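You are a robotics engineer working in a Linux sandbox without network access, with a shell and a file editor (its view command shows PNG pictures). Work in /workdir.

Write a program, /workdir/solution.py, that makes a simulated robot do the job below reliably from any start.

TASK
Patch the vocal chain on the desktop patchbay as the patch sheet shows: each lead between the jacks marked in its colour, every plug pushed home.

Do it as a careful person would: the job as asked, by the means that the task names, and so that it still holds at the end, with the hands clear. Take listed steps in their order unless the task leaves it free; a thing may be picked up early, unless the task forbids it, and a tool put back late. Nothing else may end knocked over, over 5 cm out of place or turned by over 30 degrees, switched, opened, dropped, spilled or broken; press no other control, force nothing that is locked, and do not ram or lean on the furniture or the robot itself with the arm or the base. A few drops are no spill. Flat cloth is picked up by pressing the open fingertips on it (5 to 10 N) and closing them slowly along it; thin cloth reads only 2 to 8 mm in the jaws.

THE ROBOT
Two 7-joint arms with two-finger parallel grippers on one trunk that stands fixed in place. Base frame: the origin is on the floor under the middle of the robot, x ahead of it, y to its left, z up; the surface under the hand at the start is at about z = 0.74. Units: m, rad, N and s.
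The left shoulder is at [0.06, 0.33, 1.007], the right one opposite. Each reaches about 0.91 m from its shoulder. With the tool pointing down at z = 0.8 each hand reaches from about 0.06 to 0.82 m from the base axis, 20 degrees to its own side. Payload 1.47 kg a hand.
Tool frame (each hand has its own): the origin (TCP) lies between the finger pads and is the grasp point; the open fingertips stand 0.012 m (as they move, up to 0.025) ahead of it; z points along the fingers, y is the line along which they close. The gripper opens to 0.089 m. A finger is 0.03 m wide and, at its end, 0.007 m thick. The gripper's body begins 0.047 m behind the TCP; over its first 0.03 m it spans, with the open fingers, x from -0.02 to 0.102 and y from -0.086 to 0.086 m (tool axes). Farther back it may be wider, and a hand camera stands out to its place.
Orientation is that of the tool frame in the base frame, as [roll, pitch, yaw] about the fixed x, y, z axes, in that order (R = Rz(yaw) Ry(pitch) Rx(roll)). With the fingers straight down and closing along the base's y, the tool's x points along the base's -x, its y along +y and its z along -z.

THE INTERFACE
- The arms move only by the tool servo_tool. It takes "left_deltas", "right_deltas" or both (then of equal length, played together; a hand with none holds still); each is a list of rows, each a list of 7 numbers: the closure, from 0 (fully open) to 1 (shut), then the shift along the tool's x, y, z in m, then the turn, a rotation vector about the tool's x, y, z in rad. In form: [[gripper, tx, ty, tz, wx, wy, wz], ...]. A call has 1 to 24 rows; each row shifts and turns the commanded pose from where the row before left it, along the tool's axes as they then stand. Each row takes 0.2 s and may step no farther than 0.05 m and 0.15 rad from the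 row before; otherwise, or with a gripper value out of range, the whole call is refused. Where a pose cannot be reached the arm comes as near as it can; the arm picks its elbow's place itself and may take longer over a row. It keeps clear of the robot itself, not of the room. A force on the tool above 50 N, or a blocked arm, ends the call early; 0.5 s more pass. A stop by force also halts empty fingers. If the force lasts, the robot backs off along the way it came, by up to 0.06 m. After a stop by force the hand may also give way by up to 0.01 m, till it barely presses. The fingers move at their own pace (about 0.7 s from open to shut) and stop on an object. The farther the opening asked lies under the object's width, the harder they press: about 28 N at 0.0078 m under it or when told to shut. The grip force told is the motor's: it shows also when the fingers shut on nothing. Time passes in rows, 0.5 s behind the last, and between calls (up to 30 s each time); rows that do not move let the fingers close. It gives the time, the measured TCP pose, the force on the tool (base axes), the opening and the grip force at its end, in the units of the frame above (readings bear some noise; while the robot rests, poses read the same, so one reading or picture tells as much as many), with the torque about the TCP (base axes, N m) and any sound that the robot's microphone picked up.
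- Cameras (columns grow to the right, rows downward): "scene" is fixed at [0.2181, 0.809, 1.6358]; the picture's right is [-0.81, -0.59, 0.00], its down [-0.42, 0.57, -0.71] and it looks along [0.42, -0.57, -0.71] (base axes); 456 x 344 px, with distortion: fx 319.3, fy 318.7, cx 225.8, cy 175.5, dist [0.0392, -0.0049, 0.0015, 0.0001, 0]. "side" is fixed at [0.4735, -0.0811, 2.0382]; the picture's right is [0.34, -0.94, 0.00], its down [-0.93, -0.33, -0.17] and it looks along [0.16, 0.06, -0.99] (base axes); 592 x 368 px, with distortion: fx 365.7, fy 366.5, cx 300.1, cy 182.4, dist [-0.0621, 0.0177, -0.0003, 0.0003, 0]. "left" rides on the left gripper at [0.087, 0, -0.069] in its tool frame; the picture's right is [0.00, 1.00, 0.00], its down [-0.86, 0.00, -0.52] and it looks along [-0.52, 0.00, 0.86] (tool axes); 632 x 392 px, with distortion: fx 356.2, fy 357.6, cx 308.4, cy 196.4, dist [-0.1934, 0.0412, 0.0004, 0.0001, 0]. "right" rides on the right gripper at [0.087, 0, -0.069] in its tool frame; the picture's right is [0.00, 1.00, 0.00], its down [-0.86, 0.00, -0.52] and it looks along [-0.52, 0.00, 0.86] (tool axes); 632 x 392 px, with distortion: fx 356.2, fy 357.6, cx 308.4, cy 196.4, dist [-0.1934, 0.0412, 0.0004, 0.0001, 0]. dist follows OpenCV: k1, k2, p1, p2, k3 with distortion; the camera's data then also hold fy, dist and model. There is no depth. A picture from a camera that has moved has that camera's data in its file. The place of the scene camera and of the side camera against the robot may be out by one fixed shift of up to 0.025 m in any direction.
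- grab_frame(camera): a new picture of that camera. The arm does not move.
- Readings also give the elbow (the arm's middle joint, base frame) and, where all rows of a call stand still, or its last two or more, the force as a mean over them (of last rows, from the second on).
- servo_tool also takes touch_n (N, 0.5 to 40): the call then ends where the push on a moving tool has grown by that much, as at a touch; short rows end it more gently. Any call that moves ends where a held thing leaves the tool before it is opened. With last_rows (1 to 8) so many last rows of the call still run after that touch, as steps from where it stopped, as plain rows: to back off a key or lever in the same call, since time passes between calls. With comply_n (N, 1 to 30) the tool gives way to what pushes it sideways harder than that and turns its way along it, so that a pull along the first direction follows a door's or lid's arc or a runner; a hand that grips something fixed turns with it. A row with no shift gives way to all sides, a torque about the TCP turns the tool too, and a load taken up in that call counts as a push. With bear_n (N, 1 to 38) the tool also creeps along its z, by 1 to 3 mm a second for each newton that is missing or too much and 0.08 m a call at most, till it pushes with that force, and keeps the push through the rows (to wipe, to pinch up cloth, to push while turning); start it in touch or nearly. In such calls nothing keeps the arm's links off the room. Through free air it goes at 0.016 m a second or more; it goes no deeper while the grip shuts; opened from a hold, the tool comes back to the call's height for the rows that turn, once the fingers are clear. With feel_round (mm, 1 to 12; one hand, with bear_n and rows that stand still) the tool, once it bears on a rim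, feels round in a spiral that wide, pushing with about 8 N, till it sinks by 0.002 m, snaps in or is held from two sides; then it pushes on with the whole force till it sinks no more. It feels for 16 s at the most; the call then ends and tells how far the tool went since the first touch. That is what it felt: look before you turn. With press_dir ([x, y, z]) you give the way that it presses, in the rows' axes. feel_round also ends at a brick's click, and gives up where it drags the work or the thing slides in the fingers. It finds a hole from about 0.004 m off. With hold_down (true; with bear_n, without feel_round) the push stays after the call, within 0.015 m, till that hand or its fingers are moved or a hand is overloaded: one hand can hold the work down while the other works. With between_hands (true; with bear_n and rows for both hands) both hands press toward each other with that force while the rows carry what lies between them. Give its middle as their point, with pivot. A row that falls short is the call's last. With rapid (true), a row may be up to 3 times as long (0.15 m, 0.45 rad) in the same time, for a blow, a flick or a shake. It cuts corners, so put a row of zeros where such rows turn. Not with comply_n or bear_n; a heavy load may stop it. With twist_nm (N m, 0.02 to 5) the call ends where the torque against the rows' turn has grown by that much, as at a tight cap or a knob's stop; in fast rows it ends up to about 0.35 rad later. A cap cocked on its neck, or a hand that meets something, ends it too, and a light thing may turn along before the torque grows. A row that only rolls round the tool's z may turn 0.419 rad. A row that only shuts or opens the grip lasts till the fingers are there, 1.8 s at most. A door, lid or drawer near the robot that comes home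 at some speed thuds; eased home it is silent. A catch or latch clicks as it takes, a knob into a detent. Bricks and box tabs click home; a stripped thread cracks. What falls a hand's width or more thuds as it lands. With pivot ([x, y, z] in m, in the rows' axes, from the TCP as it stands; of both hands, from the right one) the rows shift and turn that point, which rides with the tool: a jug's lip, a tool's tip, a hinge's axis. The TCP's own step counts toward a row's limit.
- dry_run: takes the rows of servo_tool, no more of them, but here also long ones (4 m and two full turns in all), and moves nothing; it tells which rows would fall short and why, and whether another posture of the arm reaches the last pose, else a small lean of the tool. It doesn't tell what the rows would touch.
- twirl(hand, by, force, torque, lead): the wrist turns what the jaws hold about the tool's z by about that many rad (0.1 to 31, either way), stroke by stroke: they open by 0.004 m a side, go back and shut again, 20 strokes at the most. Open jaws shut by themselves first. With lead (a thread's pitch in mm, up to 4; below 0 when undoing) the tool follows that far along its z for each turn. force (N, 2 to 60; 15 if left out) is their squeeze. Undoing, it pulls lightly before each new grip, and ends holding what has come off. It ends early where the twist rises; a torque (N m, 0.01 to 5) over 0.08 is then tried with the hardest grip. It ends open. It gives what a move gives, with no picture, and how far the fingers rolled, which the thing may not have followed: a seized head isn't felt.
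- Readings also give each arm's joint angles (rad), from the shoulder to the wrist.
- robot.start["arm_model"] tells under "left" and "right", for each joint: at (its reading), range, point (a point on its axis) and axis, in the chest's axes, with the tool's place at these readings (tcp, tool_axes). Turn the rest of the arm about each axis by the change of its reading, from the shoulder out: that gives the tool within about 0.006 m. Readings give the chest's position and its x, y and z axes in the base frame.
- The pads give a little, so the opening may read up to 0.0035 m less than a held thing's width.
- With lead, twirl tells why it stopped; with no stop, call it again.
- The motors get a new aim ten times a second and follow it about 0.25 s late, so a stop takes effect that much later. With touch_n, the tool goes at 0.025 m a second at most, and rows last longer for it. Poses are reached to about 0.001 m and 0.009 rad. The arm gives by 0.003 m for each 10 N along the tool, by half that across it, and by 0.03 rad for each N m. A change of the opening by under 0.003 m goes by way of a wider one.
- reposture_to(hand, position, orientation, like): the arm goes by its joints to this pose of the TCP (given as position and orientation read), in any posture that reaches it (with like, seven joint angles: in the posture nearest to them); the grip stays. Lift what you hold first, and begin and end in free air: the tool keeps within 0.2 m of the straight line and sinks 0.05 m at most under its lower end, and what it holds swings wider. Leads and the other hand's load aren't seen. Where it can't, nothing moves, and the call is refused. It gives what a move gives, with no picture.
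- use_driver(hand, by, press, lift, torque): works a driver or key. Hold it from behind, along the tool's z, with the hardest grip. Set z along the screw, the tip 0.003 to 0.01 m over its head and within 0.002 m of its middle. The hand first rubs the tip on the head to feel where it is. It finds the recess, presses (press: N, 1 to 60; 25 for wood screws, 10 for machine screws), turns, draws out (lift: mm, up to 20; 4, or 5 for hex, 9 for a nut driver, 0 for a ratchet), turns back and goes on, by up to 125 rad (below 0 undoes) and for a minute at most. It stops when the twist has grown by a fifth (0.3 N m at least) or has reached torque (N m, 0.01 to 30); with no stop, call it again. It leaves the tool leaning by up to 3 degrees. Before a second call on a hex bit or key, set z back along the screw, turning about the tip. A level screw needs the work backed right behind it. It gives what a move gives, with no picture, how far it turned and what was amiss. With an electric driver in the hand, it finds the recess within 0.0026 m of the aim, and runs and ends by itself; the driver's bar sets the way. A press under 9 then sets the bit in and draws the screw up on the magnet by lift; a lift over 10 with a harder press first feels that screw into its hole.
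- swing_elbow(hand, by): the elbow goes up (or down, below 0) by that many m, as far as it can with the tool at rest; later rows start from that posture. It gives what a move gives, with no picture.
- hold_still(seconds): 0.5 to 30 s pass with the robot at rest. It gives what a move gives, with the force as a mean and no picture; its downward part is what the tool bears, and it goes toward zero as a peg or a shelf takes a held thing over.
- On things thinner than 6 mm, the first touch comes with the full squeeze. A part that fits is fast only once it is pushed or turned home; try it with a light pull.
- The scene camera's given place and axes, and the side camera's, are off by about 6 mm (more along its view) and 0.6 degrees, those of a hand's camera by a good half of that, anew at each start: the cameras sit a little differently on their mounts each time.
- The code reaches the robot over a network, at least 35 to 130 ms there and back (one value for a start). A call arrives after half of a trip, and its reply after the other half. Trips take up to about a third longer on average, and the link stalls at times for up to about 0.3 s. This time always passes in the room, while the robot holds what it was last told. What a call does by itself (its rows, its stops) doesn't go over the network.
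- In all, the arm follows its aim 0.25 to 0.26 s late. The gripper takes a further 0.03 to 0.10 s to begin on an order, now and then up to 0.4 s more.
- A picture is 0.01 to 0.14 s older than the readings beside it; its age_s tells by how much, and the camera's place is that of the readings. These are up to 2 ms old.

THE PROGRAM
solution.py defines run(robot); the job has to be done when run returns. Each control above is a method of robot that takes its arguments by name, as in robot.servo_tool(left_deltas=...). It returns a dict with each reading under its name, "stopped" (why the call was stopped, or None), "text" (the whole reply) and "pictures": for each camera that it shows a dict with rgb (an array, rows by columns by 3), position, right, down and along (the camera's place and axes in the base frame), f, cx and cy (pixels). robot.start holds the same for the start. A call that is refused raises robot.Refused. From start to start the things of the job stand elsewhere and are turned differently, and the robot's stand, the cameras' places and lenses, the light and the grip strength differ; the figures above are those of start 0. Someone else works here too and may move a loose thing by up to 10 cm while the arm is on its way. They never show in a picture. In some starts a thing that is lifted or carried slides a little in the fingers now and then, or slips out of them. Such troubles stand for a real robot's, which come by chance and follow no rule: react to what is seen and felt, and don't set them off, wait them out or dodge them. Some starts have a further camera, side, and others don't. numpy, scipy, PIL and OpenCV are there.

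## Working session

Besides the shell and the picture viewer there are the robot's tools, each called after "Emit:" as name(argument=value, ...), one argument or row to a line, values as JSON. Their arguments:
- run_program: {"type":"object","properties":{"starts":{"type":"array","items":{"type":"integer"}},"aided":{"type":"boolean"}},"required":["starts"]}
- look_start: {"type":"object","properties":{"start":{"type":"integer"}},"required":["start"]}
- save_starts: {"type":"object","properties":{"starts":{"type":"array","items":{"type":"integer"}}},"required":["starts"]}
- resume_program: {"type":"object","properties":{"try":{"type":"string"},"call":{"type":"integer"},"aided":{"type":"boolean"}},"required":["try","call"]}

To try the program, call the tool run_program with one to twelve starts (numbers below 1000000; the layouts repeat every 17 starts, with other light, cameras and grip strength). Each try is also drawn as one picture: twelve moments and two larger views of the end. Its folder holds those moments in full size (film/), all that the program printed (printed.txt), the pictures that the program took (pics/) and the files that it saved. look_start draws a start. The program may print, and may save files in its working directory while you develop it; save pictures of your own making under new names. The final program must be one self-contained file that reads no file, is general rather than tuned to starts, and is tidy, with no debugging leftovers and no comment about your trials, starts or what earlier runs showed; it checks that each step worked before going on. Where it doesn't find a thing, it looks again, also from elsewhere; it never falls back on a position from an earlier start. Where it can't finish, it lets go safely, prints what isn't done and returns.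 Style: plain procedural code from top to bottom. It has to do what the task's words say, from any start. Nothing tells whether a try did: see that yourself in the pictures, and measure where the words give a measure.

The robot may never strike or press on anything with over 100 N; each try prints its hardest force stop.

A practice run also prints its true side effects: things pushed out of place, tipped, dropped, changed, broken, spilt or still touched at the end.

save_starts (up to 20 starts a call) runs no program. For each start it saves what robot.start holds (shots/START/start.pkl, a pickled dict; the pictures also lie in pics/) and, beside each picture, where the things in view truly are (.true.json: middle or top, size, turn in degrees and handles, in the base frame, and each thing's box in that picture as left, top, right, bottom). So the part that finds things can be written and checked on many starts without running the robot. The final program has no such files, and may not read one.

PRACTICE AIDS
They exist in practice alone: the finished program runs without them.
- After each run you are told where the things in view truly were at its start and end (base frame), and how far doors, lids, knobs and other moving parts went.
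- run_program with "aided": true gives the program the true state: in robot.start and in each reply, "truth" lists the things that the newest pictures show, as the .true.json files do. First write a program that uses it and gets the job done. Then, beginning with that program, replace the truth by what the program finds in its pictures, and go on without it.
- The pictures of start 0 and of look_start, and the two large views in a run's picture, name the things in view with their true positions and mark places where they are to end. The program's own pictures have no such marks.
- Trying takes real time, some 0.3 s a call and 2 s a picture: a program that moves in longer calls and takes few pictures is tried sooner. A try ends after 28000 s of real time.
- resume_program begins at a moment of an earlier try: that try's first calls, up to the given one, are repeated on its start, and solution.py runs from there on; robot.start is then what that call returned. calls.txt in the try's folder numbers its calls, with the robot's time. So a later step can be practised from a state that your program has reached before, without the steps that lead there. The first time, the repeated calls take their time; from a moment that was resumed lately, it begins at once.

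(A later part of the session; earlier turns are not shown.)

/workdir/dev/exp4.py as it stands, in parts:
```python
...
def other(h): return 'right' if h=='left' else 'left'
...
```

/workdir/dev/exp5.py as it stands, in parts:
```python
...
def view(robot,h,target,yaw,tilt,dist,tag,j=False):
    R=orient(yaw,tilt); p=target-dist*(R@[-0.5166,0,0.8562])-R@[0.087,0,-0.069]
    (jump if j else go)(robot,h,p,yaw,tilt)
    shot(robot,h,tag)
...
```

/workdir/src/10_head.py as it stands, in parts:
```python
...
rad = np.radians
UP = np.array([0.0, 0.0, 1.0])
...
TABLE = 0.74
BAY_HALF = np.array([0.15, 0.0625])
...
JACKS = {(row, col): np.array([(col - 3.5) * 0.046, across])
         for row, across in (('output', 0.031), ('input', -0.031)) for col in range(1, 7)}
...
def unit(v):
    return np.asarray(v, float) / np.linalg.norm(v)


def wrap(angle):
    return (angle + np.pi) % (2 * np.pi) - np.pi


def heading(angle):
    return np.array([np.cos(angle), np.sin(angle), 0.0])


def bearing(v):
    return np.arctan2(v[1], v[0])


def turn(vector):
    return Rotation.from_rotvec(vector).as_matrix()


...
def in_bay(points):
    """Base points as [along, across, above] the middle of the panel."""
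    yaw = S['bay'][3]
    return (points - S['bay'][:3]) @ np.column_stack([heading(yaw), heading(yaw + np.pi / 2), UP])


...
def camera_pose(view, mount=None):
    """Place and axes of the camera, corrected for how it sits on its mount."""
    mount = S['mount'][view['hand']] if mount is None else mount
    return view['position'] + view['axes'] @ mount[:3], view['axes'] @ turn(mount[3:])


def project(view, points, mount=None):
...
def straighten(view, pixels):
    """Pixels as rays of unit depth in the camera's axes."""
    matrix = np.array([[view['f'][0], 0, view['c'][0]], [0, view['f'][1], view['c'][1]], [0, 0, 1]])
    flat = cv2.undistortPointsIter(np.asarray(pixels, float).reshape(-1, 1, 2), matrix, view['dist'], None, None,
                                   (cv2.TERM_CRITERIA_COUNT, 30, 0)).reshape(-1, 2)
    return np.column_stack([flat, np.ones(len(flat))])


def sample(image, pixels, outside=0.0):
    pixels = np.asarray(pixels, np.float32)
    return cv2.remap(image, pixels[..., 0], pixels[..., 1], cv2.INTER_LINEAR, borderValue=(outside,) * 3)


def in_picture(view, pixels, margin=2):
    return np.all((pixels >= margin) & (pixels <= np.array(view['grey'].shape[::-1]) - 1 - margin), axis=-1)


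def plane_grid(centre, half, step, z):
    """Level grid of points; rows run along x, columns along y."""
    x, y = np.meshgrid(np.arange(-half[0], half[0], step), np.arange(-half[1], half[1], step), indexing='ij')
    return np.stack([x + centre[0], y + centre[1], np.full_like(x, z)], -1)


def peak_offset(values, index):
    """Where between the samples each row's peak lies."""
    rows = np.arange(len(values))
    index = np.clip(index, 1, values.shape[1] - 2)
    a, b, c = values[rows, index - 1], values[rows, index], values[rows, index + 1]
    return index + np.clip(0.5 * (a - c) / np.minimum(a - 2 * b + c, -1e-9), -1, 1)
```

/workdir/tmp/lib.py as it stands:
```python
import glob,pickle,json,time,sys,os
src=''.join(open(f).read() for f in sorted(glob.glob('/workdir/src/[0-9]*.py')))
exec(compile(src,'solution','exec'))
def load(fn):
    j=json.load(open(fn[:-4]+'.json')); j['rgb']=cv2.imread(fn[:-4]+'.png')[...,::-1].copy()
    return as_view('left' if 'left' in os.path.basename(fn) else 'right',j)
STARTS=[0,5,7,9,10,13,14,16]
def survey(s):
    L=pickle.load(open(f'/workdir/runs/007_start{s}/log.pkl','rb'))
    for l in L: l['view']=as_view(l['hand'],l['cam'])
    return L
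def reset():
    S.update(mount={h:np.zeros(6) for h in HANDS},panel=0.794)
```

View /workdir/tmp/z.png

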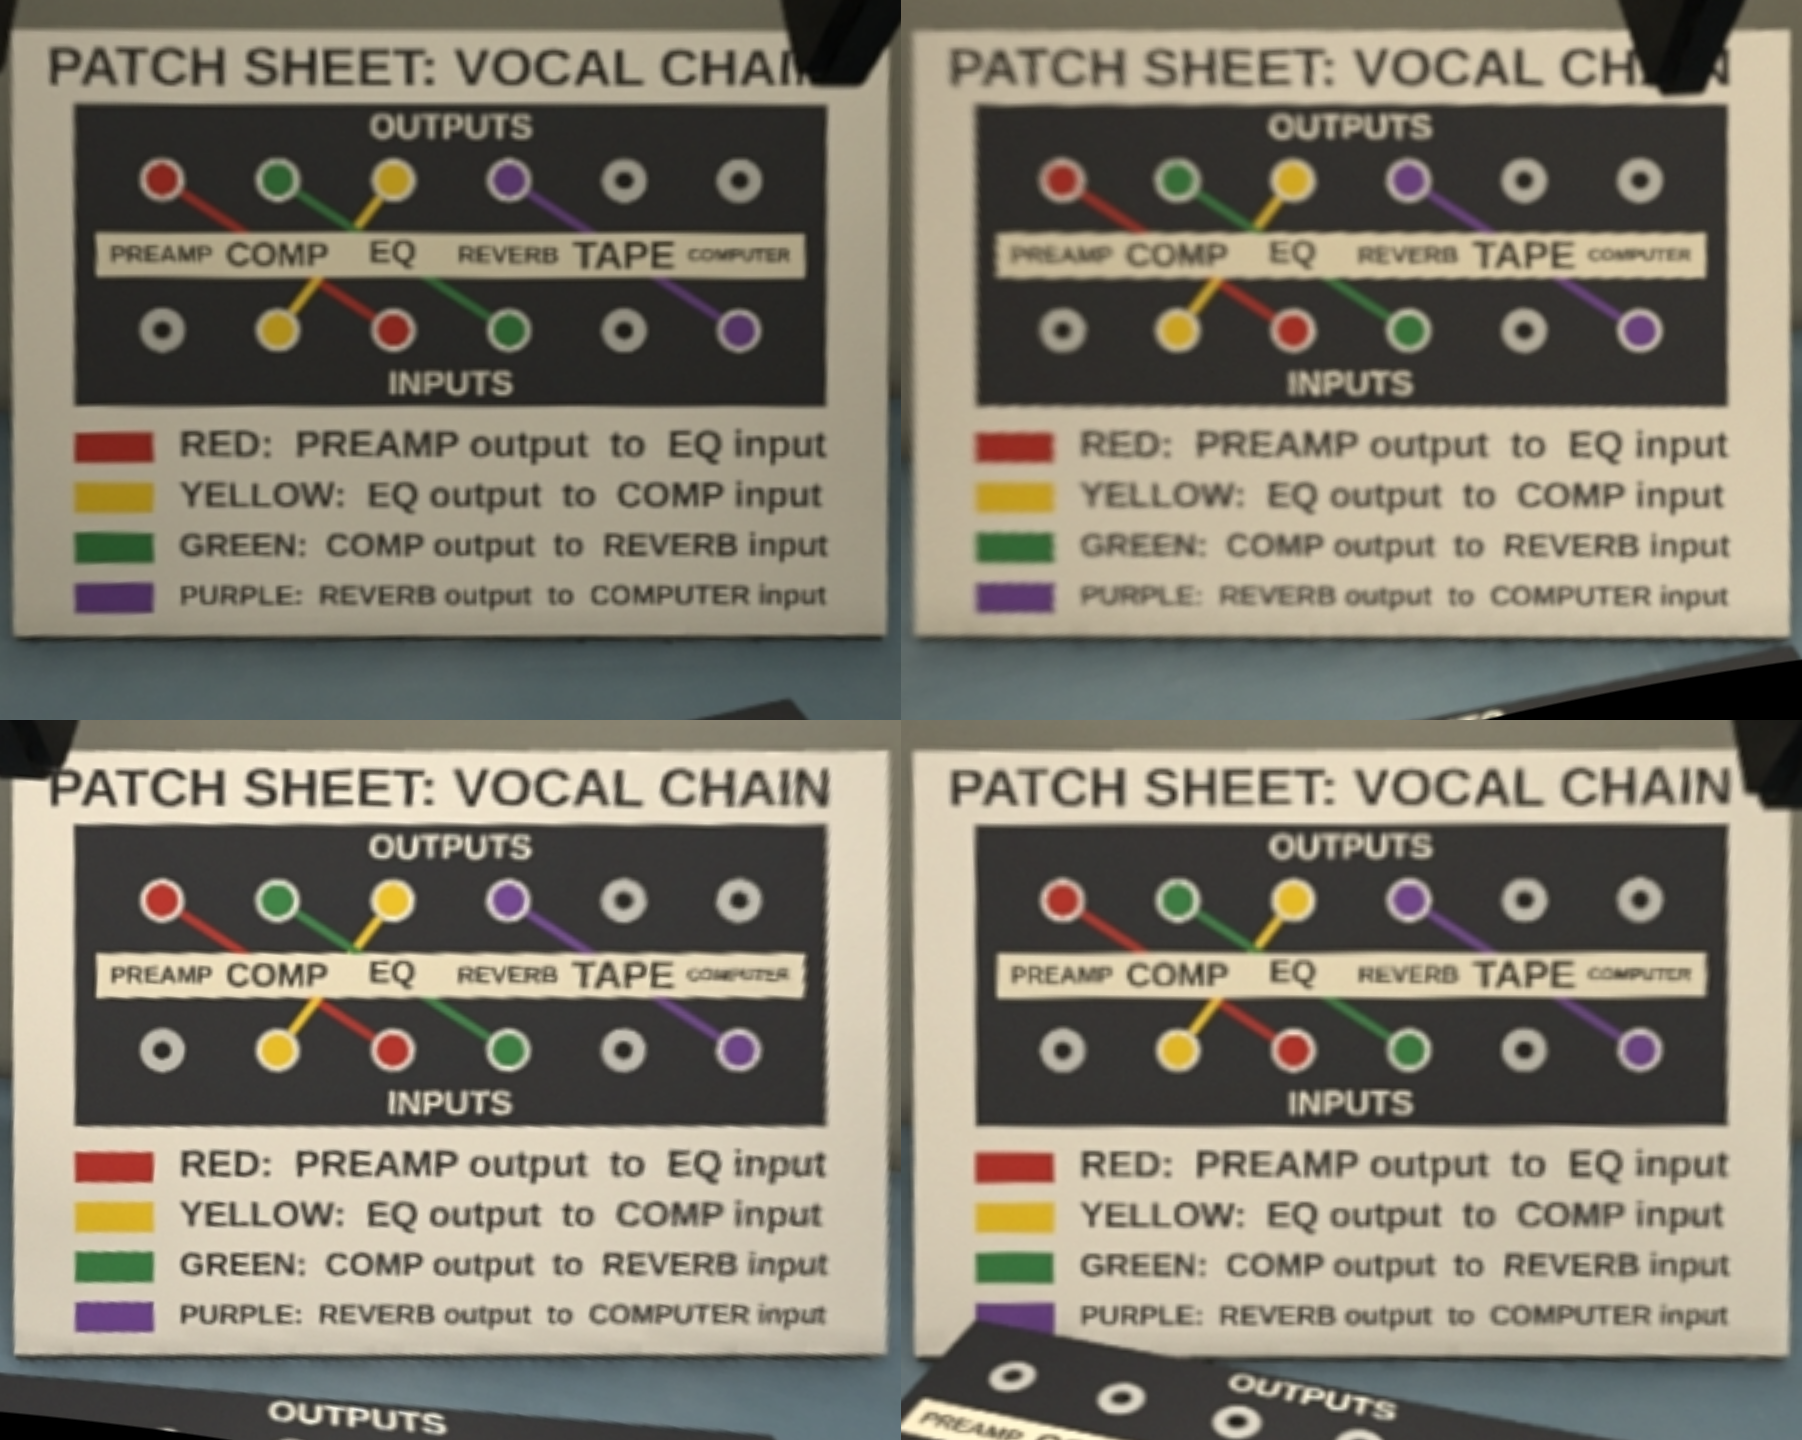

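```bash
cd /workdir; cat > src/30_sheet.py <<'E'


# ---------------------------------------------------------------- the patch sheet

def dark_quads(view):
    """Corners, as rays in the camera's axes, of the dark four-sided fields in a picture."""
    value = cv2.GaussianBlur(view['rgb'], (0, 0), 0.8).max(2)
    for level in np.percentile(value, 98) * np.array([0.5, 0.4, 0.6, 0.3]):
        dark = cv2.morphologyEx((value < level).astype(np.uint8), cv2.MORPH_OPEN, np.ones((3, 3), np.uint8))
        for contour in cv2.findContours(dark, cv2.RETR_LIST, cv2.CHAIN_APPROX_NONE)[0]:
            if 4000 < cv2.contourArea(contour) < 90000:
                outline = straighten(view, contour[:, 0])[:, :2].astype(np.float32)
                quad = cv2.approxPolyN(cv2.convexHull(outline), 4).reshape(-1, 2)
                if len(quad) == 4 and cv2.contourArea(outline) > 0.88 * cv2.contourArea(quad):
                    yield np.column_stack([quad, np.ones(4)])


def hue_and_saturation(rgb):
    hsv = cv2.cvtColor(np.asarray(rgb, np.float32).reshape(-1, 1, 3), cv2.COLOR_RGB2HSV)
    return rad(hsv[:, 0, 0]).reshape(np.shape(rgb)[:-1]), hsv[:, 0, 1].reshape(np.shape(rgb)[:-1])


def read_sheet(view):
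    """The sheet's pose, the white of its paper and, for each colour, its marks and jacks; None if unreadable."""
    position, axes = camera_pose(view)
    corners = np.array([[-1, 1, 0], [1, 1, 0], [1, -1, 0], [-1, -1, 0]]) * np.r_[BAY_HALF, 0] * DIAGRAM_SCALE
    for quad in dark_quads(view):
        rays = np.array([unit(axes @ ray) for ray in quad])
        by_height = np.argsort(-rays[:, 2])
        order = sorted(by_height[:2], key=lambda i: -rays[i, 1]) + sorted(by_height[2:], key=lambda i: rays[i, 1])
        _, rotation, shift = cv2.solvePnP(corners, np.ascontiguousarray(quad[order, :2]), np.eye(3), None,
                                          flags=cv2.SOLVEPNP_SQPNP)
        centre, frame = position + axes @ shift.ravel(), axes @ turn(rotation.ravel())

        def colour_at(place, half):
            patch = plane_grid(place, (half, half), half / 3, 0.0) + [half / 6, half / 6, 0]
            return np.median(sample(view['rgb'], project(view, centre + patch @ frame.T)), axis=(0, 1))

        edge = BAY_HALF[0] * DIAGRAM_SCALE + 0.014
        white = np.median([colour_at((x, y), 0.004) for x in (-edge, edge) for y in (-0.05, 0, 0.05)], axis=0)
        marks = {}
        for jack, place in JACKS.items():
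            colour = colour_at(place * DIAGRAM_SCALE, 0.004) / np.maximum(white, 1)
            hue, saturation = hue_and_saturation(colour)
            if saturation > 0.35 and colour.max() > 0.3:
                name = min(HUES, key=lambda n: abs(wrap(hue - rad(HUES[n]))))
                marks.setdefault(name, {})[jack] = colour
        if marks and all(sorted(row for row, _ in jacks) == ['input', 'output'] for jacks in marks.values()):
            return {'centre': centre, 'frame': frame, 'white': white / white.mean(), 'marks': marks}
    return None
E
python - <<'E'
import re
s=open('/workdir/src/10_head.py').read()
s=s.replace('''
S = {} ''','''
# The sheet draws the panel enlarged; the paper's edges are measured from the middle of that diagram.
DIAGRAM_SCALE = 1.2
PAPER_HALF, PAPER_TOP, PAPER_BOTTOM = 0.21, 0.113, -0.19
HUES = {'red': 0, 'orange': 27, 'yellow': 52, 'green': 135, 'blue': 215, 'purple': 268}

S = {} ''')
open('/workdir/src/10_head.py','w').write(s)
E
cat > tmp/t3.py <<'E'
exec(open('/workdir/tmp/lib.py').read())
np.set_printoptions(precision=3,suppress=True,linewidth=160)
cal=pickle.load(open('/workdir/tmp/cal.pkl','rb'))
W={}
for s in STARTS:
    reset(); L=survey(s); S['bay'],S['mount']=cal[s]
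    for i in (0,7):
        r=read_sheet(L[i]['view']); W[s,L[i]['hand']]=r
        print(s,r['centre'],r['frame'][:,2],r['white'],(r['centre']+r['frame'][:,1]*-0.19),' '.join('%s%s %.0f/%.2f'%(n[0],''.join(j[0][0]+str(j[1]) for j in m),np.degrees(hue_and_saturation(np.mean(list(m.values()),0))[0]),hue_and_saturation(np.mean(list(m.values()),0))[1]) for n,m in r['marks'].items()))
        for l in L[i+5:i+7]:
            v=l['view']; o=[]
            for t in l['truth']:
                if 'plug' in t['name']:
                    a=rad(t['yaw']-90); c=np.array(t['centre'])-0.007*heading(a)
                    P=c+np.linspace(-.01,.01,7)[:,None,None]*heading(a)+np.linspace(-.005,.005,7)[None,:,None]*heading(a+np.pi/2)
                    px=project(v,P)
                    if not in_picture(v,px).all(): continue
                    col=sample(v['rgb'],px)/r['white']; h,sa=hue_and_saturation(col)
                    o.append('%s %.0f/%.2f(%.2f)'%(t['name'][0],np.degrees(hue_and_saturation(np.median(col,(0,1)))[0]),np.median(sa),sa.min()))
                    bg=sample(v['rgb'],project(v,P+0.02*heading(a+np.pi/2)-0.007*UP))/r['white']
            h,sa=hue_and_saturation(np.median(bg,(0,1)))
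            tb=hue_and_saturation(np.median(v['rgb'][330:,250:380],(0,1))/r['white'])
            if l['tag']=='plug': print('      ',o,'tray %.0f/%.2f'%(np.degrees(h),sa),'table %.0f/%.2f'%(np.degrees(tb[0]),tb[1]))
pickle.dump(W,open('/workdir/tmp/sheet.pkl','wb'))
E
python tmp/t3.py
```

```text
0 [0.83  0.012 0.909] [-0.86   0.034  0.509] [1.083 1.026 0.891] [0.733 0.015 0.745] ro1i3 2/0.73 go2i4 134/0.54 yo3i2 49/0.81 po4i6 266/0.55
       ['g 123/0.52(0.36)', 'g 126/0.58(0.36)', 'r 5/0.81(0.58)', 'r 4/0.79(0.56)'] tray 216/0.09 table 208/0.31
0 [0.829 0.012 0.908] [-0.86   0.028  0.509] [1.086 1.03  0.884] [0.732 0.014 0.745] ro1i3 2/0.73 go2i4 134/0.53 yo3i2 49/0.81 po4i6 266/0.55
       ['p 267/0.53(0.36)', 'p 267/0.51(0.37)', 'y 47/0.82(0.63)', 'y 45/0.75(0.63)'] tray 43/0.28 table 207/0.30
5 [0.822 0.011 0.909] [-0.822  0.265  0.504] [1.091 1.023 0.886] [0.731 0.041 0.745] ro1i3 3/0.72 go2i4 133/0.52 yo3i2 49/0.79 po4i6 266/0.54
       ['g 128/0.51(0.32)', 'g 127/0.52(0.33)', 'r 5/0.78(0.48)', 'r 5/0.75(0.50)'] tray 231/0.07 table 208/0.29
5 [0.821 0.012 0.907] [-0.823  0.266  0.502] [1.124 1.018 0.858] [0.73  0.042 0.743] ro1i3 3/0.73 go2i4 132/0.53 yo3i2 49/0.80 po4i6 266/0.55
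       ['p 268/0.52(0.42)', 'p 270/0.49(0.40)', 'y 48/0.82(0.62)', 'y 47/0.81(0.61)'] tray 45/0.25 table 209/0.29
7 [0.831 0.015 0.908] [-0.84  -0.197  0.506] [1.07  1.018 0.912] [ 0.737 -0.007  0.744] ro1i3 2/0.71 go2i4 134/0.53 yo3i2 49/0.79 po4i6 266/0.54
       ['g 131/0.49(0.33)', 'g 126/0.52(0.36)', 'r 4/0.75(0.56)', 'r 4/0.73(0.55)'] tray 205/0.11 table 207/0.29
7 [0.832 0.015 0.907] [-0.838 -0.199  0.509] [1.053 1.023 0.924] [ 0.738 -0.008  0.744] ro1i3 2/0.72 go2i4 134/0.53 yo3i2 49/0.79 po4i6 266/0.54
       ['p 266/0.53(0.43)', 'p 268/0.52(0.41)', 'y 46/0.79(0.64)', 'y 45/0.75(0.62)'] tray 44/0.24 table 208/0.29
9 [ 0.873 -0.108  0.908] [-0.861 -0.036  0.508] [1.076 1.021 0.903] [ 0.777 -0.111  0.744] ro1i3 2/0.71 go2i4 134/0.52 yo3i2 49/0.79 po4i6 266/0.54
       ['g 128/0.51(0.35)', 'g 127/0.51(0.33)', 'r 6/0.77(0.55)', 'r 4/0.76(0.56)'] tray 233/0.07 table 208/0.29
9 [ 0.874 -0.108  0.907] [-0.859 -0.04   0.51 ] [1.1   1.02  0.881] [ 0.778 -0.112  0.743] ro1i3 3/0.71 go2i4 133/0.51 yo3i2 49/0.78 po4i6 267/0.53
       ['p 267/0.48(0.40)', 'p 269/0.51(0.41)', 'y 47/0.80(0.66)', 'y 46/0.79(0.63)'] tray 47/0.27 table 209/0.29
10 [0.821 0.009 0.909] [-0.862 -0.042  0.505] [1.081 1.014 0.905] [0.725 0.004 0.745] ro1i3 2/0.71 go2i4 132/0.51 yo3i2 50/0.78 po4i6 268/0.54
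       ['g 129/0.50(0.31)', 'g 129/0.47(0.33)', 'r 3/0.72(0.53)', 'r 4/0.69(0.47)'] tray 243/0.06 table 210/0.29Traceback (most recent call last):
  File "/workdir/tmp/t3.py", line 9, in <module>
    print(s,r['centre'],r['frame'][:,2],r['white'],(r['centre']+r['frame'][:,1]*-0.19),' '.join('%s%s %.0f/%.2f'%(n[0],''.join(j[0][0]+str(j[1]) for j in m),np.degrees(hue_and_saturation(np.mean(list(m.values()),0))[0]),hue_and_saturation(np.mean(list(m.values()),0))[1]) for n,m in r['marks'].items()))
            ~^^^^^^^^^^
TypeError: 'NoneType' object is not subscriptable
```

```bash
cd /workdir; sed -i 's/cv2.MORPH_OPEN, np.ones((3, 3), np.uint8))/cv2.MORPH_OPEN, np.ones((5, 5), np.uint8))/' src/30_sheet.py; python tmp/t3.py | grep -v "^   " | cut -c1-130 | tail -8; cat > tmp/t4.py <<'E'
exec(open('/workdir/tmp/lib.py').read())
cal=pickle.load(open('/workdir/tmp/cal.pkl','rb'))
acc={}
for s in STARTS:
    reset(); L=survey(s); S['bay'],S['mount']=cal[s]
    for i in (6,13):
        l=L[i]; v=l['view']
        t=sorted([t for t in l['truth'] if 'plug' in t['name']],key=lambda t:np.linalg.norm(project(v,np.array(t['centre']))-v['c']))[0]
        a=rad(t['yaw']-90); c=np.array(t['centre'])
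        Sx,Ty=np.meshgrid(np.arange(-0.05,0.05,0.0001),np.arange(-0.012,0.012,0.0001))
        P=c+Sx[...,None]*heading(a)+Ty[...,None]*heading(a+np.pi/2)
        acc.setdefault(t['name'],[]).append(sample(v['rgb'],project(v,P)))
ims=[]
for n,a in acc.items():
    for im in (np.mean(a,0),a[0],a[1]):
        im=np.clip(im*1.4,0,255).astype(np.uint8).copy()
        for k in range(0,1000,50): cv2.line(im,(k,0),(k,10 if k%100 else 25),(255,255,255),1)
        ims.append(im)
cv2.imwrite('tmp/z.png',np.vstack(ims)[...,::-1]); print({n:len(a) for n,a in acc.items()})
E
python tmp/t4.py
```

```text
0 [0.829 0.012 0.908] [-0.86   0.028  0.509] [1.086 1.03  0.884] [0.732 0.014 0.745] ro1i3 2/0.73 go2i4 134/0.53 yo3i2 49/0.81 po4
5 [0.822 0.011 0.909] [-0.822  0.265  0.504] [1.091 1.023 0.886] [0.731 0.041 0.745] ro1i3 3/0.72 go2i4 133/0.52 yo3i2 49/0.79 po4
5 [0.821 0.012 0.907] [-0.823  0.266  0.502] [1.124 1.018 0.858] [0.73  0.042 0.743] ro1i3 3/0.73 go2i4 132/0.53 yo3i2 49/0.80 po4
7 [0.831 0.015 0.908] [-0.84  -0.197  0.506] [1.07  1.018 0.912] [ 0.737 -0.007  0.744] ro1i3 2/0.71 go2i4 134/0.53 yo3i2 49/0.79 
7 [0.83  0.015 0.908] [-0.839 -0.199  0.506] [1.052 1.023 0.925] [ 0.737 -0.008  0.744] ro1i3 2/0.72 go2i4 134/0.53 yo3i2 49/0.79 
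9 [ 0.873 -0.108  0.908] [-0.861 -0.036  0.508] [1.076 1.021 0.903] [ 0.777 -0.111  0.744] ro1i3 2/0.71 go2i4 134/0.52 yo3i2 49/0.
9 [ 0.874 -0.108  0.907] [-0.859 -0.04   0.51 ] [1.1   1.02  0.881] [ 0.778 -0.112  0.743] ro1i3 3/0.71 go2i4 133/0.51 yo3i2 49/0.
10 [0.821 0.009 0.909] [-0.862 -0.042  0.505] [1.081 1.014 0.905] [0.725 0.004 0.745] ro1i3 2/0.71 go2i4 132/0.51 yo3i2 50/0.78 po
{'red patch plug': 8, 'purple patch plug': 8}Traceback (most recent call last):
  File "/workdir/tmp/t3.py", line 9, in <module>
    print(s,r['centre'],r['frame'][:,2],r['white'],(r['centre']+r['frame'][:,1]*-0.19),' '.join('%s%s %.0f/%.2f'%(n[0],''.join(j[0][0]+str(j[1]) for j in m),np.degrees(hue_and_saturation(np.mean(list(m.values()),0))[0]),hue_and_saturation(np.mean(list(m.values()),0))[1]) for n,m in r['marks'].items()))
            ~^^^^^^^^^^
TypeError: 'NoneType' object is not subscriptable
```

View /workdir/tmp/z.png

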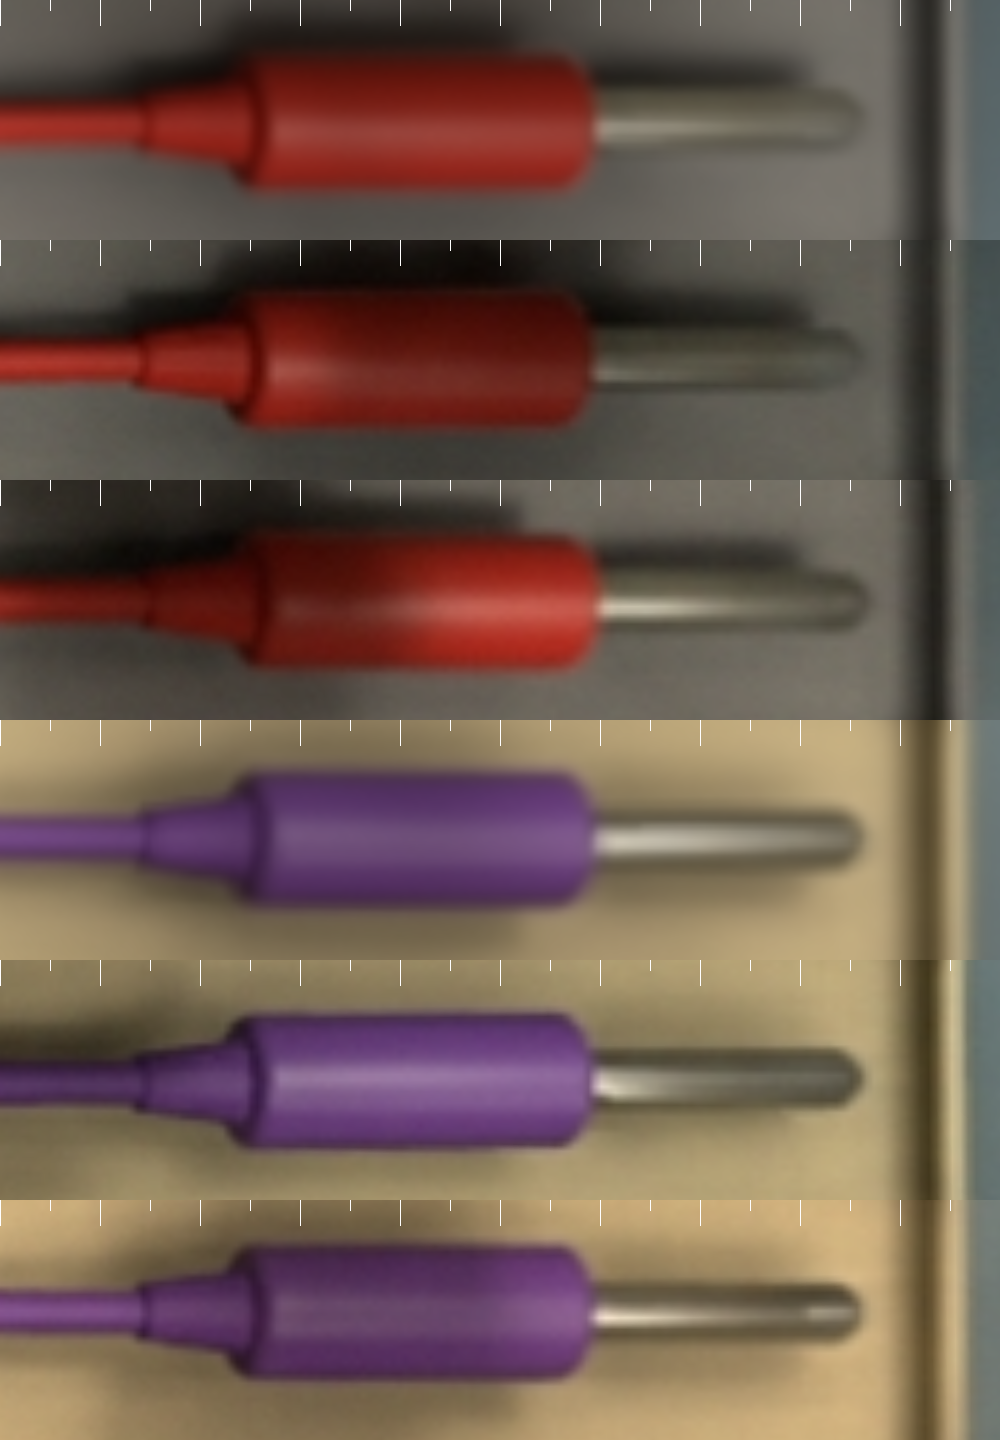

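```bash
cd /workdir; python - <<'E'
s=open('/workdir/src/10_head.py').read()
s=s.replace('''
S = {} ''','''
# A plug is told by the middle of its barrel and its axis, which points to the tip.
BARREL, BARREL_HALF = 0.007, 0.016
PIN, TIP = 0.0032, 0.046

S = {} ''')
open('/workdir/src/10_head.py','w').write(s)
E
cat > src/40_plug.py <<'E'


# ---------------------------------------------------------------- plugs in pictures

def colour_images(view, name):
    """Where a picture shows a lead's colour (0 or 1), and how strongly."""
    if name not in view:
        rgb = view['rgb'] / S['white'][view['hand']]
        colour = S['colours'][name]
        hue, saturation = hue_and_saturation(cv2.GaussianBlur(rgb, (0, 0), 0.7))
        own_hue, own_saturation = hue_and_saturation(colour)
        mask = (np.abs(wrap(hue - own_hue)) < rad(24)) & (saturation > 0.58 * own_saturation) & (rgb.max(2) > 12)
        mask = cv2.morphologyEx(mask.astype(np.float32), cv2.MORPH_OPEN, np.ones((2, 2), np.uint8), anchor=(0, 0),
                                iterations=0)
        strength = rgb @ unit(colour - colour.mean())
        view[name] = mask, cv2.GaussianBlur(strength.astype(np.float32), (0, 0), 0.6)
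    return view[name]


def plug_likeness(view, name, centres, axes):
    """How well the colour fills barrel and cone, and spares flanks and pin, for each of many plug poses."""
    parts = [(1.0, np.linspace(-0.014, 0.014, 8), [-0.0055, -0.002, 0.002, 0.0055]),
             (0.4, [-0.019, -0.022, -0.025, -0.028], [-0.001, 0.001]),
             (-0.5, np.linspace(-0.014, 0.014, 4), [-0.0092, 0.0092]),
             (-0.4, [-0.022, -0.026], [-0.0065, 0.0065]),
             (-0.6, [0.022, 0.026, 0.032, 0.04], [-0.003, 0.0, 0.003])]
    weight, along, across = np.array([(w / len(s) / len(t), a, b) for w, s, t in parts for a in s for b in t]).T
    sideways = np.cross(axes, centres - camera_pose(view)[0])
    sideways /= np.linalg.norm(sideways, axis=1, keepdims=True) + 1e-9
    points = centres[:, None] + along[:, None] * axes[:, None] + across[:, None] * sideways[:, None]
    return sample(colour_images(view, name)[0], project(view, points)) @ weight / 1.4


def plug_outline(view, centre, axis):
    """Points on the coloured outline of a plug as [along, sideways, toward the camera], and outward steps."""
    slope = axis @ unit(centre - camera_pose(view)[0])
    facing = 1 if slope > 0 else -1
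    spots = [(s, k * BARREL, 0, 0, k, 0) for s in np.linspace(-0.013, 0.013, 9) for k in (-1, 1)]
    spots += [(s, k * r, 0, 0, k, 0) for s, r in ((-0.021, 0.0035), (-0.024, 0.003)) for k in (-1, 1)]
    for end, offsets in ((1, (0.001, 0.0025, 0.004, 0.005) if slope > -0.1 else (0.0042, 0.0052)),
                         (-1, (0.005, 0.0056))):
        for offset in offsets:
            rise = end * facing * np.sqrt(0.0066 ** 2 - offset ** 2)
            spots += [(end * BARREL_HALF, k * offset, rise, end, k * offset / abs(rise) * abs(slope), 0)
                      for k in (-1, 1)]
    spots = np.array(spots)
    return spots[:, :3], spots[:, 3:]


def plug_points(view, centre, axis, spots):
    sideways = unit(np.cross(axis, centre - camera_pose(view)[0]))
    return centre + spots @ np.array([axis, sideways, np.cross(axis, sideways)])


def outline_edges(view, name, centre, axis, window):
    """The colour's edges next to a plug's outline: the outline's spots, the edges' pixels and their normals."""
    spots, outward = plug_outline(view, centre, axis)
    points = plug_points(view, centre, axis, spots)
    ray = unit(centre - camera_pose(view)[0])
    flat_axis = unit(axis - ray * (axis @ ray))
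    steps = outward[:, :1] * flat_axis + outward[:, 1:2] * unit(np.cross(axis, ray))
    pixels = project(view, points)
    normals = project(view, points + 0.001 * steps / np.linalg.norm(steps, axis=1, keepdims=True)) - pixels
    reach = max(2.5, 1000 * window * np.linalg.norm(normals, axis=1).mean())
    normals /= np.linalg.norm(normals, axis=1, keepdims=True)
    offsets = np.linspace(-reach, reach, 2 * int(2 * reach) + 1)
    probes = pixels[:, None] + offsets[:, None] * normals[:, None]
    mask, strength = colour_images(view, name)
    fall = -np.gradient(sample(strength, probes), offsets, axis=1)
    inside = sample(mask, probes - 2.0 * normals[:, None]) > 0.5
    index = np.argmax(fall * inside * np.exp(-0.5 * (offsets / reach) ** 2), axis=1)
    rows = np.arange(len(index))
    height = fall[rows, index] * inside[rows, index]
    good = (height > max(0.8, 0.15 * np.percentile(height, 75))) & (index > 0) & (index < len(offsets) - 1)
    good &= in_picture(view, probes).all(1)
    found = pixels + np.interp(peak_offset(fall, index), np.arange(len(offsets)), offsets)[:, None] * normals
    return spots[good], found[good], normals[good], len(spots)


def fit_plug(views, name, centre, axis, prior):
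    """Plug pose that fits the colour's edges in the pictures and the prior, with the share of edges that agree."""
    agree = 0.0
    for window in (0.004, 0.003, 0.002, 0.0015, 0.001):
        edges = [outline_edges(view, name, centre, axis, window) for view in views]
        if sum(len(spots) for spots, *_ in edges) < 10:
            return centre, axis, 0.0
        across = np.linalg.svd(axis[None])[2][1:]

        def misfit(p):
            c, a = centre + p[:3], unit(axis + p[3:5] @ across)
            errors = [np.sum((project(view, plug_points(view, c, a, spots)) - pixels) * normals, axis=1) - p[5]
                      for view, (spots, pixels, normals, _) in zip(views, edges)]
            return np.r_[np.concatenate(errors) / 0.5, p[5] / 0.3, prior(c, a)]

        fit = least_squares(misfit, np.zeros(6), loss='soft_l1', x_scale=[0.001] * 3 + [0.03] * 2 + [1])
        centre, axis = centre + fit.x[:3], unit(axis + fit.x[3:5] @ across)
        count = sum(len(spots) for spots, *_ in edges)
        agree = np.sum(np.abs(fit.fun[:count]) < 2.5) / sum(total for *_, total in edges)
    return centre, axis, agree


def lowest_point(centre, axis):
    rim = centre[2] - BARREL_HALF * abs(axis[2]) - BARREL * np.hypot(axis[0], axis[1])
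    return min(rim, centre[2] + (TIP - PIN) * axis[2] - PIN)


def resting_on(z, spread):
    """Prior for a plug that touches a level surface."""
    return lambda centre, axis: [(lowest_point(centre, axis) - z) / spread, axis[2] / 0.15]


def on_sheet(view, pixels):
    """Whether pixels show the patch sheet, whose colour swatches look like plugs."""
    position, axes = camera_pose(view)
    sheet = S['sheet']
    start, rays = (position - sheet['centre']) @ sheet['frame'], straighten(view, pixels) @ axes.T @ sheet['frame']
    hit = start - rays * (start[2] / np.minimum(rays[:, 2:], -1e-6))
    return (np.abs(hit[:, 0]) < PAPER_HALF) & (hit[:, 1] > PAPER_BOTTOM + 0.005) & (hit[:, 1] < PAPER_TOP)


def spot_plugs(view, name):
    """The loose plugs of one colour in a picture, best first, as (centre, axis, likeness)."""
    position, axes = camera_pose(view)
    depth = cv2.distanceTransform(cv2.medianBlur(colour_images(view, name)[0].astype(np.uint8), 3), cv2.DIST_L2, 5)
    rows, cols = np.nonzero((depth >= 2.5) & (depth >= cv2.dilate(depth, np.ones((5, 5), np.uint8))))
    if not len(rows):
        return []
    pixels = np.column_stack([cols, rows])
    rays = straighten(view, pixels) @ axes.T
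    rays[:, 2] = np.minimum(rays[:, 2], -1e-3)
    low, high = (position + rays * ((z + BARREL - position[2]) / rays[:, 2:]) for z in (TABLE + 0.002, S['panel']))
    over_bay = np.all(np.abs(in_bay(high)[:, :2]) < BAY_HALF + 0.005, axis=1)
    points = np.where(over_bay[:, None], high, low)
    radius = depth[rows, cols] * ((points - position) @ axes[:, 2]) / view['f'][0]
    likely = (radius > 0.0045) & (radius < 0.013) & ~on_sheet(view, pixels) & (np.linalg.norm(points - position, axis=1) < 0.8)
    yaws, pitches, shifts = (m.ravel() for m in np.meshgrid(rad(np.arange(0, 360, 6)), rad([0, 30, 55]),
                                                            np.linspace(-0.012, 0.012, 9)))
    trial_axes = np.column_stack([np.cos(yaws) * np.cos(pitches), np.sin(yaws) * np.cos(pitches), -np.sin(pitches)])
    found, tried = [], []
    for i in sorted(np.flatnonzero(likely), key=lambda i: abs(radius[i] - BARREL))[:60]:
        if any(np.linalg.norm(points[i] - other) < 0.008 for other in tried):
            continue
        tried.append(points[i])
        lift = np.maximum(0, (TIP - PIN) * np.sin(pitches) + PIN - BARREL)
        centres = points[i] + (lift / rays[i, 2])[:, None] * rays[i] + shifts[:, None] * trial_axes
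        score = plug_likeness(view, name, centres, trial_axes) - 0.08 * pitches
        best = np.argmax(score)
        if score[best] > 0.55:
            found.append((centres[best], trial_axes[best], score[best]))
    found.sort(key=lambda plug: -plug[2])
    return [plug for k, plug in enumerate(found)
            if all(np.linalg.norm(project(view, plug[0]) - project(view, other[0]))
                   > 0.013 * view['f'][0] / np.linalg.norm(plug[0] - position) for other in found[:k])]
E
python - <<'E'
s=open('/workdir/src/40_plug.py').read()
a=s.index("        mask = cv2.morphologyEx(mask.astype"); b=s.index("        strength = rgb @")
s=s[:a]+s[b:]
s=s.replace("view[name] = mask, cv2","view[name] = mask.astype(np.float32), cv2")
open('/workdir/src/40_plug.py','w').write(s)
E
cat >> tmp/lib.py <<'E'
def use_sheet(hand,r):
    S.setdefault('white',{})[hand]=r['white']; S['sheet']=r
    S['colours']={n:np.mean(list(m.values()),0) for n,m in r['marks'].items()}
def draw_plug(im,v,c,a,k=1,col=(0,255,255)):
    sp,_=plug_outline(v,c,a)
    sp=np.vstack([sp,[[TIP,0,0],[TIP-PIN,PIN,0],[TIP-PIN,-PIN,0]]])
    for p in project(v,plug_points(v,c,a,sp)): cv2.circle(im,tuple(np.round(((p+0.5)*k-0.5)*8).astype(int)),8,col,-1,cv2.LINE_AA,3)
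def show(v,k=1): return cv2.resize(np.ascontiguousarray((255*(v['rgb']/255)**0.75).astype(np.uint8)[...,::-1]),None,fx=k,fy=k,interpolation=cv2.INTER_CUBIC)
E
cat > tmp/t5.py <<'E'
exec(open('/workdir/tmp/lib.py').read())
np.set_printoptions(precision=1,suppress=True,linewidth=160)
cal=pickle.load(open('/workdir/tmp/cal.pkl','rb'))
E={'tray':[],'plug':[],'both':[]}
for s in STARTS:
    reset(); L=survey(s); S['bay'],S['mount']=cal[s]
    for i in (0,7):
        r=read_sheet(L[i]['view']) or r; use_sheet(L[i]['hand'],r)
        for l in L[i:i+7]:
            v=l['view']; t0=time.time()
            for n in S['colours']:
                T=[t for t in L[i+5]['truth'] if t['name']==n+' patch plug']
                for c,a,sc in spot_plugs(v,n):
                    tt=[(np.array(t['centre'])-0.01*heading(rad(t['yaw']-90)),heading(rad(t['yaw']-90))) for t in T]
                    tt=[x for x in tt if np.linalg.norm(x[0]-c)<0.02]
                    c1,a1,ag=fit_plug([v],n,c,a,resting_on(0.742,0.002))
                    if not tt: print(s,l['tag'],l['hand'],n,'extra',c*1000,round(sc,2),round(ag,2)); continue
                    tc,ta=tt[0]
                    def err(c1,a1): return [1000*(c1-tc)@ta,1000*(c1-tc)@np.cross(UP,ta),1000*(c1-tc)[2],np.degrees(wrap(bearing(a1)-bearing(ta))),np.degrees(np.arcsin(a1[2]))]
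                    if l['tag'] in E: E[l['tag']].append(err(c1,a1)+[100*sc,100*ag])
                    if l['tag']=='plug':
                        c2,a2,ag=fit_plug([v,L[i+5]['view']],n,c1,a1,resting_on(0.742,0.01)); E['both'].append(err(c2,a2)+[100*sc,100*ag])
print(time.time()-t0)
for k,e in E.items():
    e=np.array(e); print(k,len(e),'\n mean',e.mean(0),'\n sd  ',e.std(0),'\n min ',e.min(0),'\n max ',e.max(0))
E
python tmp/t5.py
```

```text
0 tray right yellow extra [ 595.9 -711.   765.1] 0.56 0.0
5 bay left red extra [727.6 450.4 749. ] 0.61 0.3
5 bay right red extra [724.1 448.4 749. ] 0.61 0.0
5 bay right purple extra [ 616.9 -456.3  760.6] 0.78 0.53
5 tray right yellow extra [ 584.7 -719.3  749. ] 0.61 0.0
9 bay right purple extra [ 671.7 -512.6  760.6] 0.83 0.91
9 bay right purple extra [ 678.  -469.4  763.6] 0.76 0.88
10 bay left red extra [624.9 434.8 762.1] 0.78 0.88
10 bay left green extra [605.3 542.2 768.1] 0.61 0.0
10 bay left green extra [625.5 583.3 749. ] 0.58 0.0
10 tray right yellow extra [ 475.6 -850.1  749. ] 0.72 0.0
10 tray right yellow extra [ 588.5 -717.4  749. ] 0.72 0.0
10 tray right yellow extra [ 580.8 -753.   768.1] 0.7 0.0
10 tray right yellow extra [ 568.9 -890.2  749. ] 0.66 0.0
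10 tray right yellow extra [ 571.  -819.3  749. ] 0.66 0.0
10 plug right yellow extra [ 595.3 -709.1  749. ] 0.91 0.29
10 plug right yellow extra [ 527.2 -707.8  749. ] 0.64 0.37
10 plug right yellow extra [ 722.6 -709.9  749. ] 0.61 0.0
13 bay left yellow extra [ 889.3 -464.8  749. ] 0.71 0.68
14 bay left red extra [583.7 511.5 749. ] 0.57 0.0
14 bay right purple extra [ 637.  -463.7  762.1] 0.81 0.65
14 tray right yellow extra [ 595.4 -720.   749. ] 0.62 0.0
16 tray right yellow extra [ 453.8 -826.4  760.6] 0.74 0.0
16 plug right yellow extra [ 493.7 -964.5  749. ] 0.85 0.0
16 plug right yellow extra [ 587.9 -755.   749. ] 0.75 0.32
16 plug right yellow extra [ 484.7 -896.   749. ] 0.75 0.0
16 plug right yellow extra [ 588.3 -831.2  763.6] 0.68 0.0
0.7065212726593018
tray 64 
 mean [  0.2   0.3  -1.5   0.   -1.   98.7 100. ] 
 sd   [0.8 0.7 1.2 0.9 5.4 1.9 0. ] 
 min  [ -1.4  -1.5  -5.   -2.   -8.2  90.6 100. ] 
 max  [  2.4   1.7   1.3   2.2  16.7 100.  100. ]
plug 64 
 mean [ 1.6 -0.1 -2.7 -0.1  0.2 99.6 99.8] 
 sd   [0.8 1.3 1.2 0.6 1.1 1.2 0.7] 
 min  [-0.4 -4.6 -7.2 -2.4 -3.5 92.6 97.1] 
 max  [  3.7   2.3  -0.    2.3   2.5 100.  100. ]
both 64 
 mean [ 0.5  0.1 -0.3 -0.2 -0.7 99.6 99.6] 
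 sd   [0.6 0.5 0.8 0.6 2.1 1.2 1.1] 
 min  [-0.5 -1.  -2.5 -1.9 -7.7 92.6 93.8] 
 max  [  2.1   1.4   1.2   1.2   4.8 100.  100. ]
```

```bash
cd /workdir; cat > tmp/t6.py <<'E'
exec(open('/workdir/tmp/lib.py').read())
np.set_printoptions(precision=2,suppress=True,linewidth=160)
cal=pickle.load(open('/workdir/tmp/cal.pkl','rb'))
R={}
for s in STARTS:
    reset(); L=survey(s); S['bay'],S['mount']=cal[s]
    for i in (0,7):
        r=read_sheet(L[i]['view']) or r; use_sheet(L[i]['hand'],r)
        for l in L[i+5:i+7]:
            v=l['view']
            for t in l['truth']:
                if 'plug' not in t['name']: continue
                n=t['name'].split()[0]; a=heading(rad(t['yaw']-90)); c=np.array(t['centre'])-0.01*a
                c,a,ag=fit_plug([v],n,c,a,lambda c,a:[(c[2]-0.751)/0.00005,a[2]/0.001])
                if ag<0.9: continue
                sp,px,nr,_=outline_edges(v,n,c,a,0.001)
                e=-np.sum((project(v,plug_points(v,c,a,sp))-px)*nr,1)
                for x,ee in zip(sp,e):
                    g='cone' if x[0]<-0.017 else 'rear' if x[0]<-0.015 else 'front' if x[0]>0.015 else 'side'
                    R.setdefault((l['tag'],g,n),[]).append(ee)
                R.setdefault((l['tag'],'shift',n),[]).append(1000*(c-t['centre'])@a+10)
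for k in sorted(R): print(k,len(R[k]),round(np.mean(R[k]),2),round(np.std(R[k]),2))
for s in (0,10,16):
    L=survey(s); reset(); r=read_sheet(L[0]['view']); v=L[12]['view']; h,sa=hue_and_saturation(cv2.GaussianBlur(v['rgb'],(0,0),1)[50:200,560:]/r['white']); print(np.percentile(np.degrees(h),[5,50,95]),np.percentile(sa,[5,50,95]))
E
python tmp/t6.py; grep -n "TRUTH\|^tip\|^off" runs/006_start3/printed.txt | head -24 | cut -c1-170
```

```text
('plug', 'cone', 'green') 64 -0.09 0.26
('plug', 'cone', 'purple') 64 -0.07 0.28
('plug', 'cone', 'red') 64 0.06 0.22
('plug', 'cone', 'yellow') 64 -0.03 0.28
('plug', 'front', 'green') 128 -0.63 0.24
('plug', 'front', 'purple') 128 -0.71 0.29
('plug', 'front', 'red') 128 -0.58 0.21
('plug', 'front', 'yellow') 128 -0.58 0.21
('plug', 'rear', 'green') 64 -0.75 0.52
('plug', 'rear', 'purple') 64 -0.76 0.45
('plug', 'rear', 'red') 64 -0.6 0.4
('plug', 'rear', 'yellow') 64 -0.62 0.39
('plug', 'shift', 'green') 16 0.1 0.47
('plug', 'shift', 'purple') 16 0.58 0.41
('plug', 'shift', 'red') 16 0.2 0.42
('plug', 'shift', 'yellow') 16 0.43 0.32
('plug', 'side', 'green') 288 -0.68 0.23
('plug', 'side', 'purple') 288 -0.84 0.19
('plug', 'side', 'red') 288 -0.71 0.21
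('plug', 'side', 'yellow') 288 -0.67 0.22
('tray', 'cone', 'green') 64 -0.22 0.17
('tray', 'cone', 'purple') 64 -0.34 0.16
('tray', 'cone', 'red') 64 -0.2 0.19
('tray', 'cone', 'yellow') 64 -0.21 0.16
('tray', 'front', 'green') 104 -0.56 0.31
('tray', 'front', 'purple') 88 -0.58 0.49
('tray', 'front', 'red') 104 -0.47 0.28
('tray', 'front', 'yellow') 88 -0.61 0.37
('tray', 'rear', 'green') 64 -0.57 0.42
('tray', 'rear', 'purple') 64 -0.66 0.49
('tray', 'rear', 'red') 64 -0.43 0.45
('tray', 'rear', 'yellow') 64 -0.51 0.58
('tray', 'shift', 'green') 16 0.47 0.54
('tray', 'shift', 'purple') 16 0.23 0.53
('tray', 'shift', 'red') 16 0.59 0.61
('tray', 'shift', 'yellow') 16 0.24 0.4
('tray', 'side', 'green') 288 -0.74 0.19
('tray', 'side', 'purple') 288 -0.78 0.19
('tray', 'side', 'red') 288 -0.73 0.2
('tray', 'side', 'yellow') 288 -0.66 0.19
[36.61 38.19 40.17] [0.36 0.39 0.43]
[36.05 36.93 37.95] [0.39 0.42 0.46]
[37.52 38.57 40.04] [0.37 0.41 0.45]
12:   TRUTH purple [([0.361, 0.076, 0.747], 94, 90), ([0.413, -0.302, 0.747], -87, 90)]
14:   TRUTH purple [([0.361, 0.076, 0.747], 94, 90), ([0.413, -0.302, 0.747], -87, 90)]
16:   TRUTH purple [([0.361, 0.076, 0.747], 94, 90), ([0.413, -0.302, 0.747], -87, 90)]
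19:   TRUTH purple [([0.361, 0.076, 0.747], 94, 90), ([0.413, -0.302, 0.747], -87, 90)]
21:   TRUTH purple [([0.361, 0.076, 0.747], 94, 90), ([0.413, -0.302, 0.747], -87, 90)]
24:   TRUTH purple [([0.36, 0.076, 0.747], 94, 90), ([0.413, -0.302, 0.747], -87, 90)]
25:tip [0.01422352 0.         0.06426578] 90
28:   TRUTH purple [([0.484, -0.01, 0.865], 174, 0), ([0.422, -0.234, 0.748], 65, 82)]
30:   TRUTH purple [([0.573, -0.026, 0.846], 175, 1), ([0.418, -0.217, 0.75], 61, 77)]
31:off [-0.00095816 -0.0004925   0.        ]
37:   TRUTH purple [([0.572, -0.026, 0.803], 175, 1), ([0.418, -0.216, 0.75], 67, 77)]
41:   TRUTH purple [([0.572, -0.027, 0.803], 175, 1), ([0.418, -0.216, 0.75], 67, 77)]
44:   TRUTH purple [([0.572, -0.027, 0.803], 175, 1), ([0.418, -0.216, 0.75], 67, 77)]
46:   TRUTH purple [([0.572, -0.027, 0.803], 175, 1), ([0.418, -0.216, 0.75], 67, 77)]
48:   TRUTH purple [([0.572, -0.027, 0.803], 175, 1), ([0.418, -0.216, 0.75], 67, 77)]
54:   TRUTH purple [([0.572, -0.027, 0.803], 175, 1), ([0.389, 0.081, 0.75], 72, 79)]
56:   TRUTH purple [([0.572, -0.027, 0.803], 175, 1), ([0.389, 0.079, 0.75], 59, 78)]
58:   TRUTH purple [([0.572, -0.027, 0.803], 175, 1), ([0.386, 0.07, 0.763], 44, 52)]
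61:   TRUTH purple [([0.572, -0.027, 0.803], 175, 1), ([0.378, 0.064, 0.762], 58, 55)]
62:tip [0.00099122 0.         0.05284484] 55
65:   TRUTH purple [([0.572, -0.027, 0.803], 175, 0), ([0.405, -0.088, 0.867], -179, 110)]
67:   TRUTH purple [([0.572, -0.027, 0.803], 175, 0), ([0.493, -0.104, 0.845], -179, 110)]
68:off [ 0.00062652 -0.00097205  0.        ]
74:   TRUTH purple [([0.572, -0.027, 0.803], 175, 0), ([0.496, -0.105, 0.805], 174, 100)]solution:349: RuntimeWarning: invalid value encountered in divide
```

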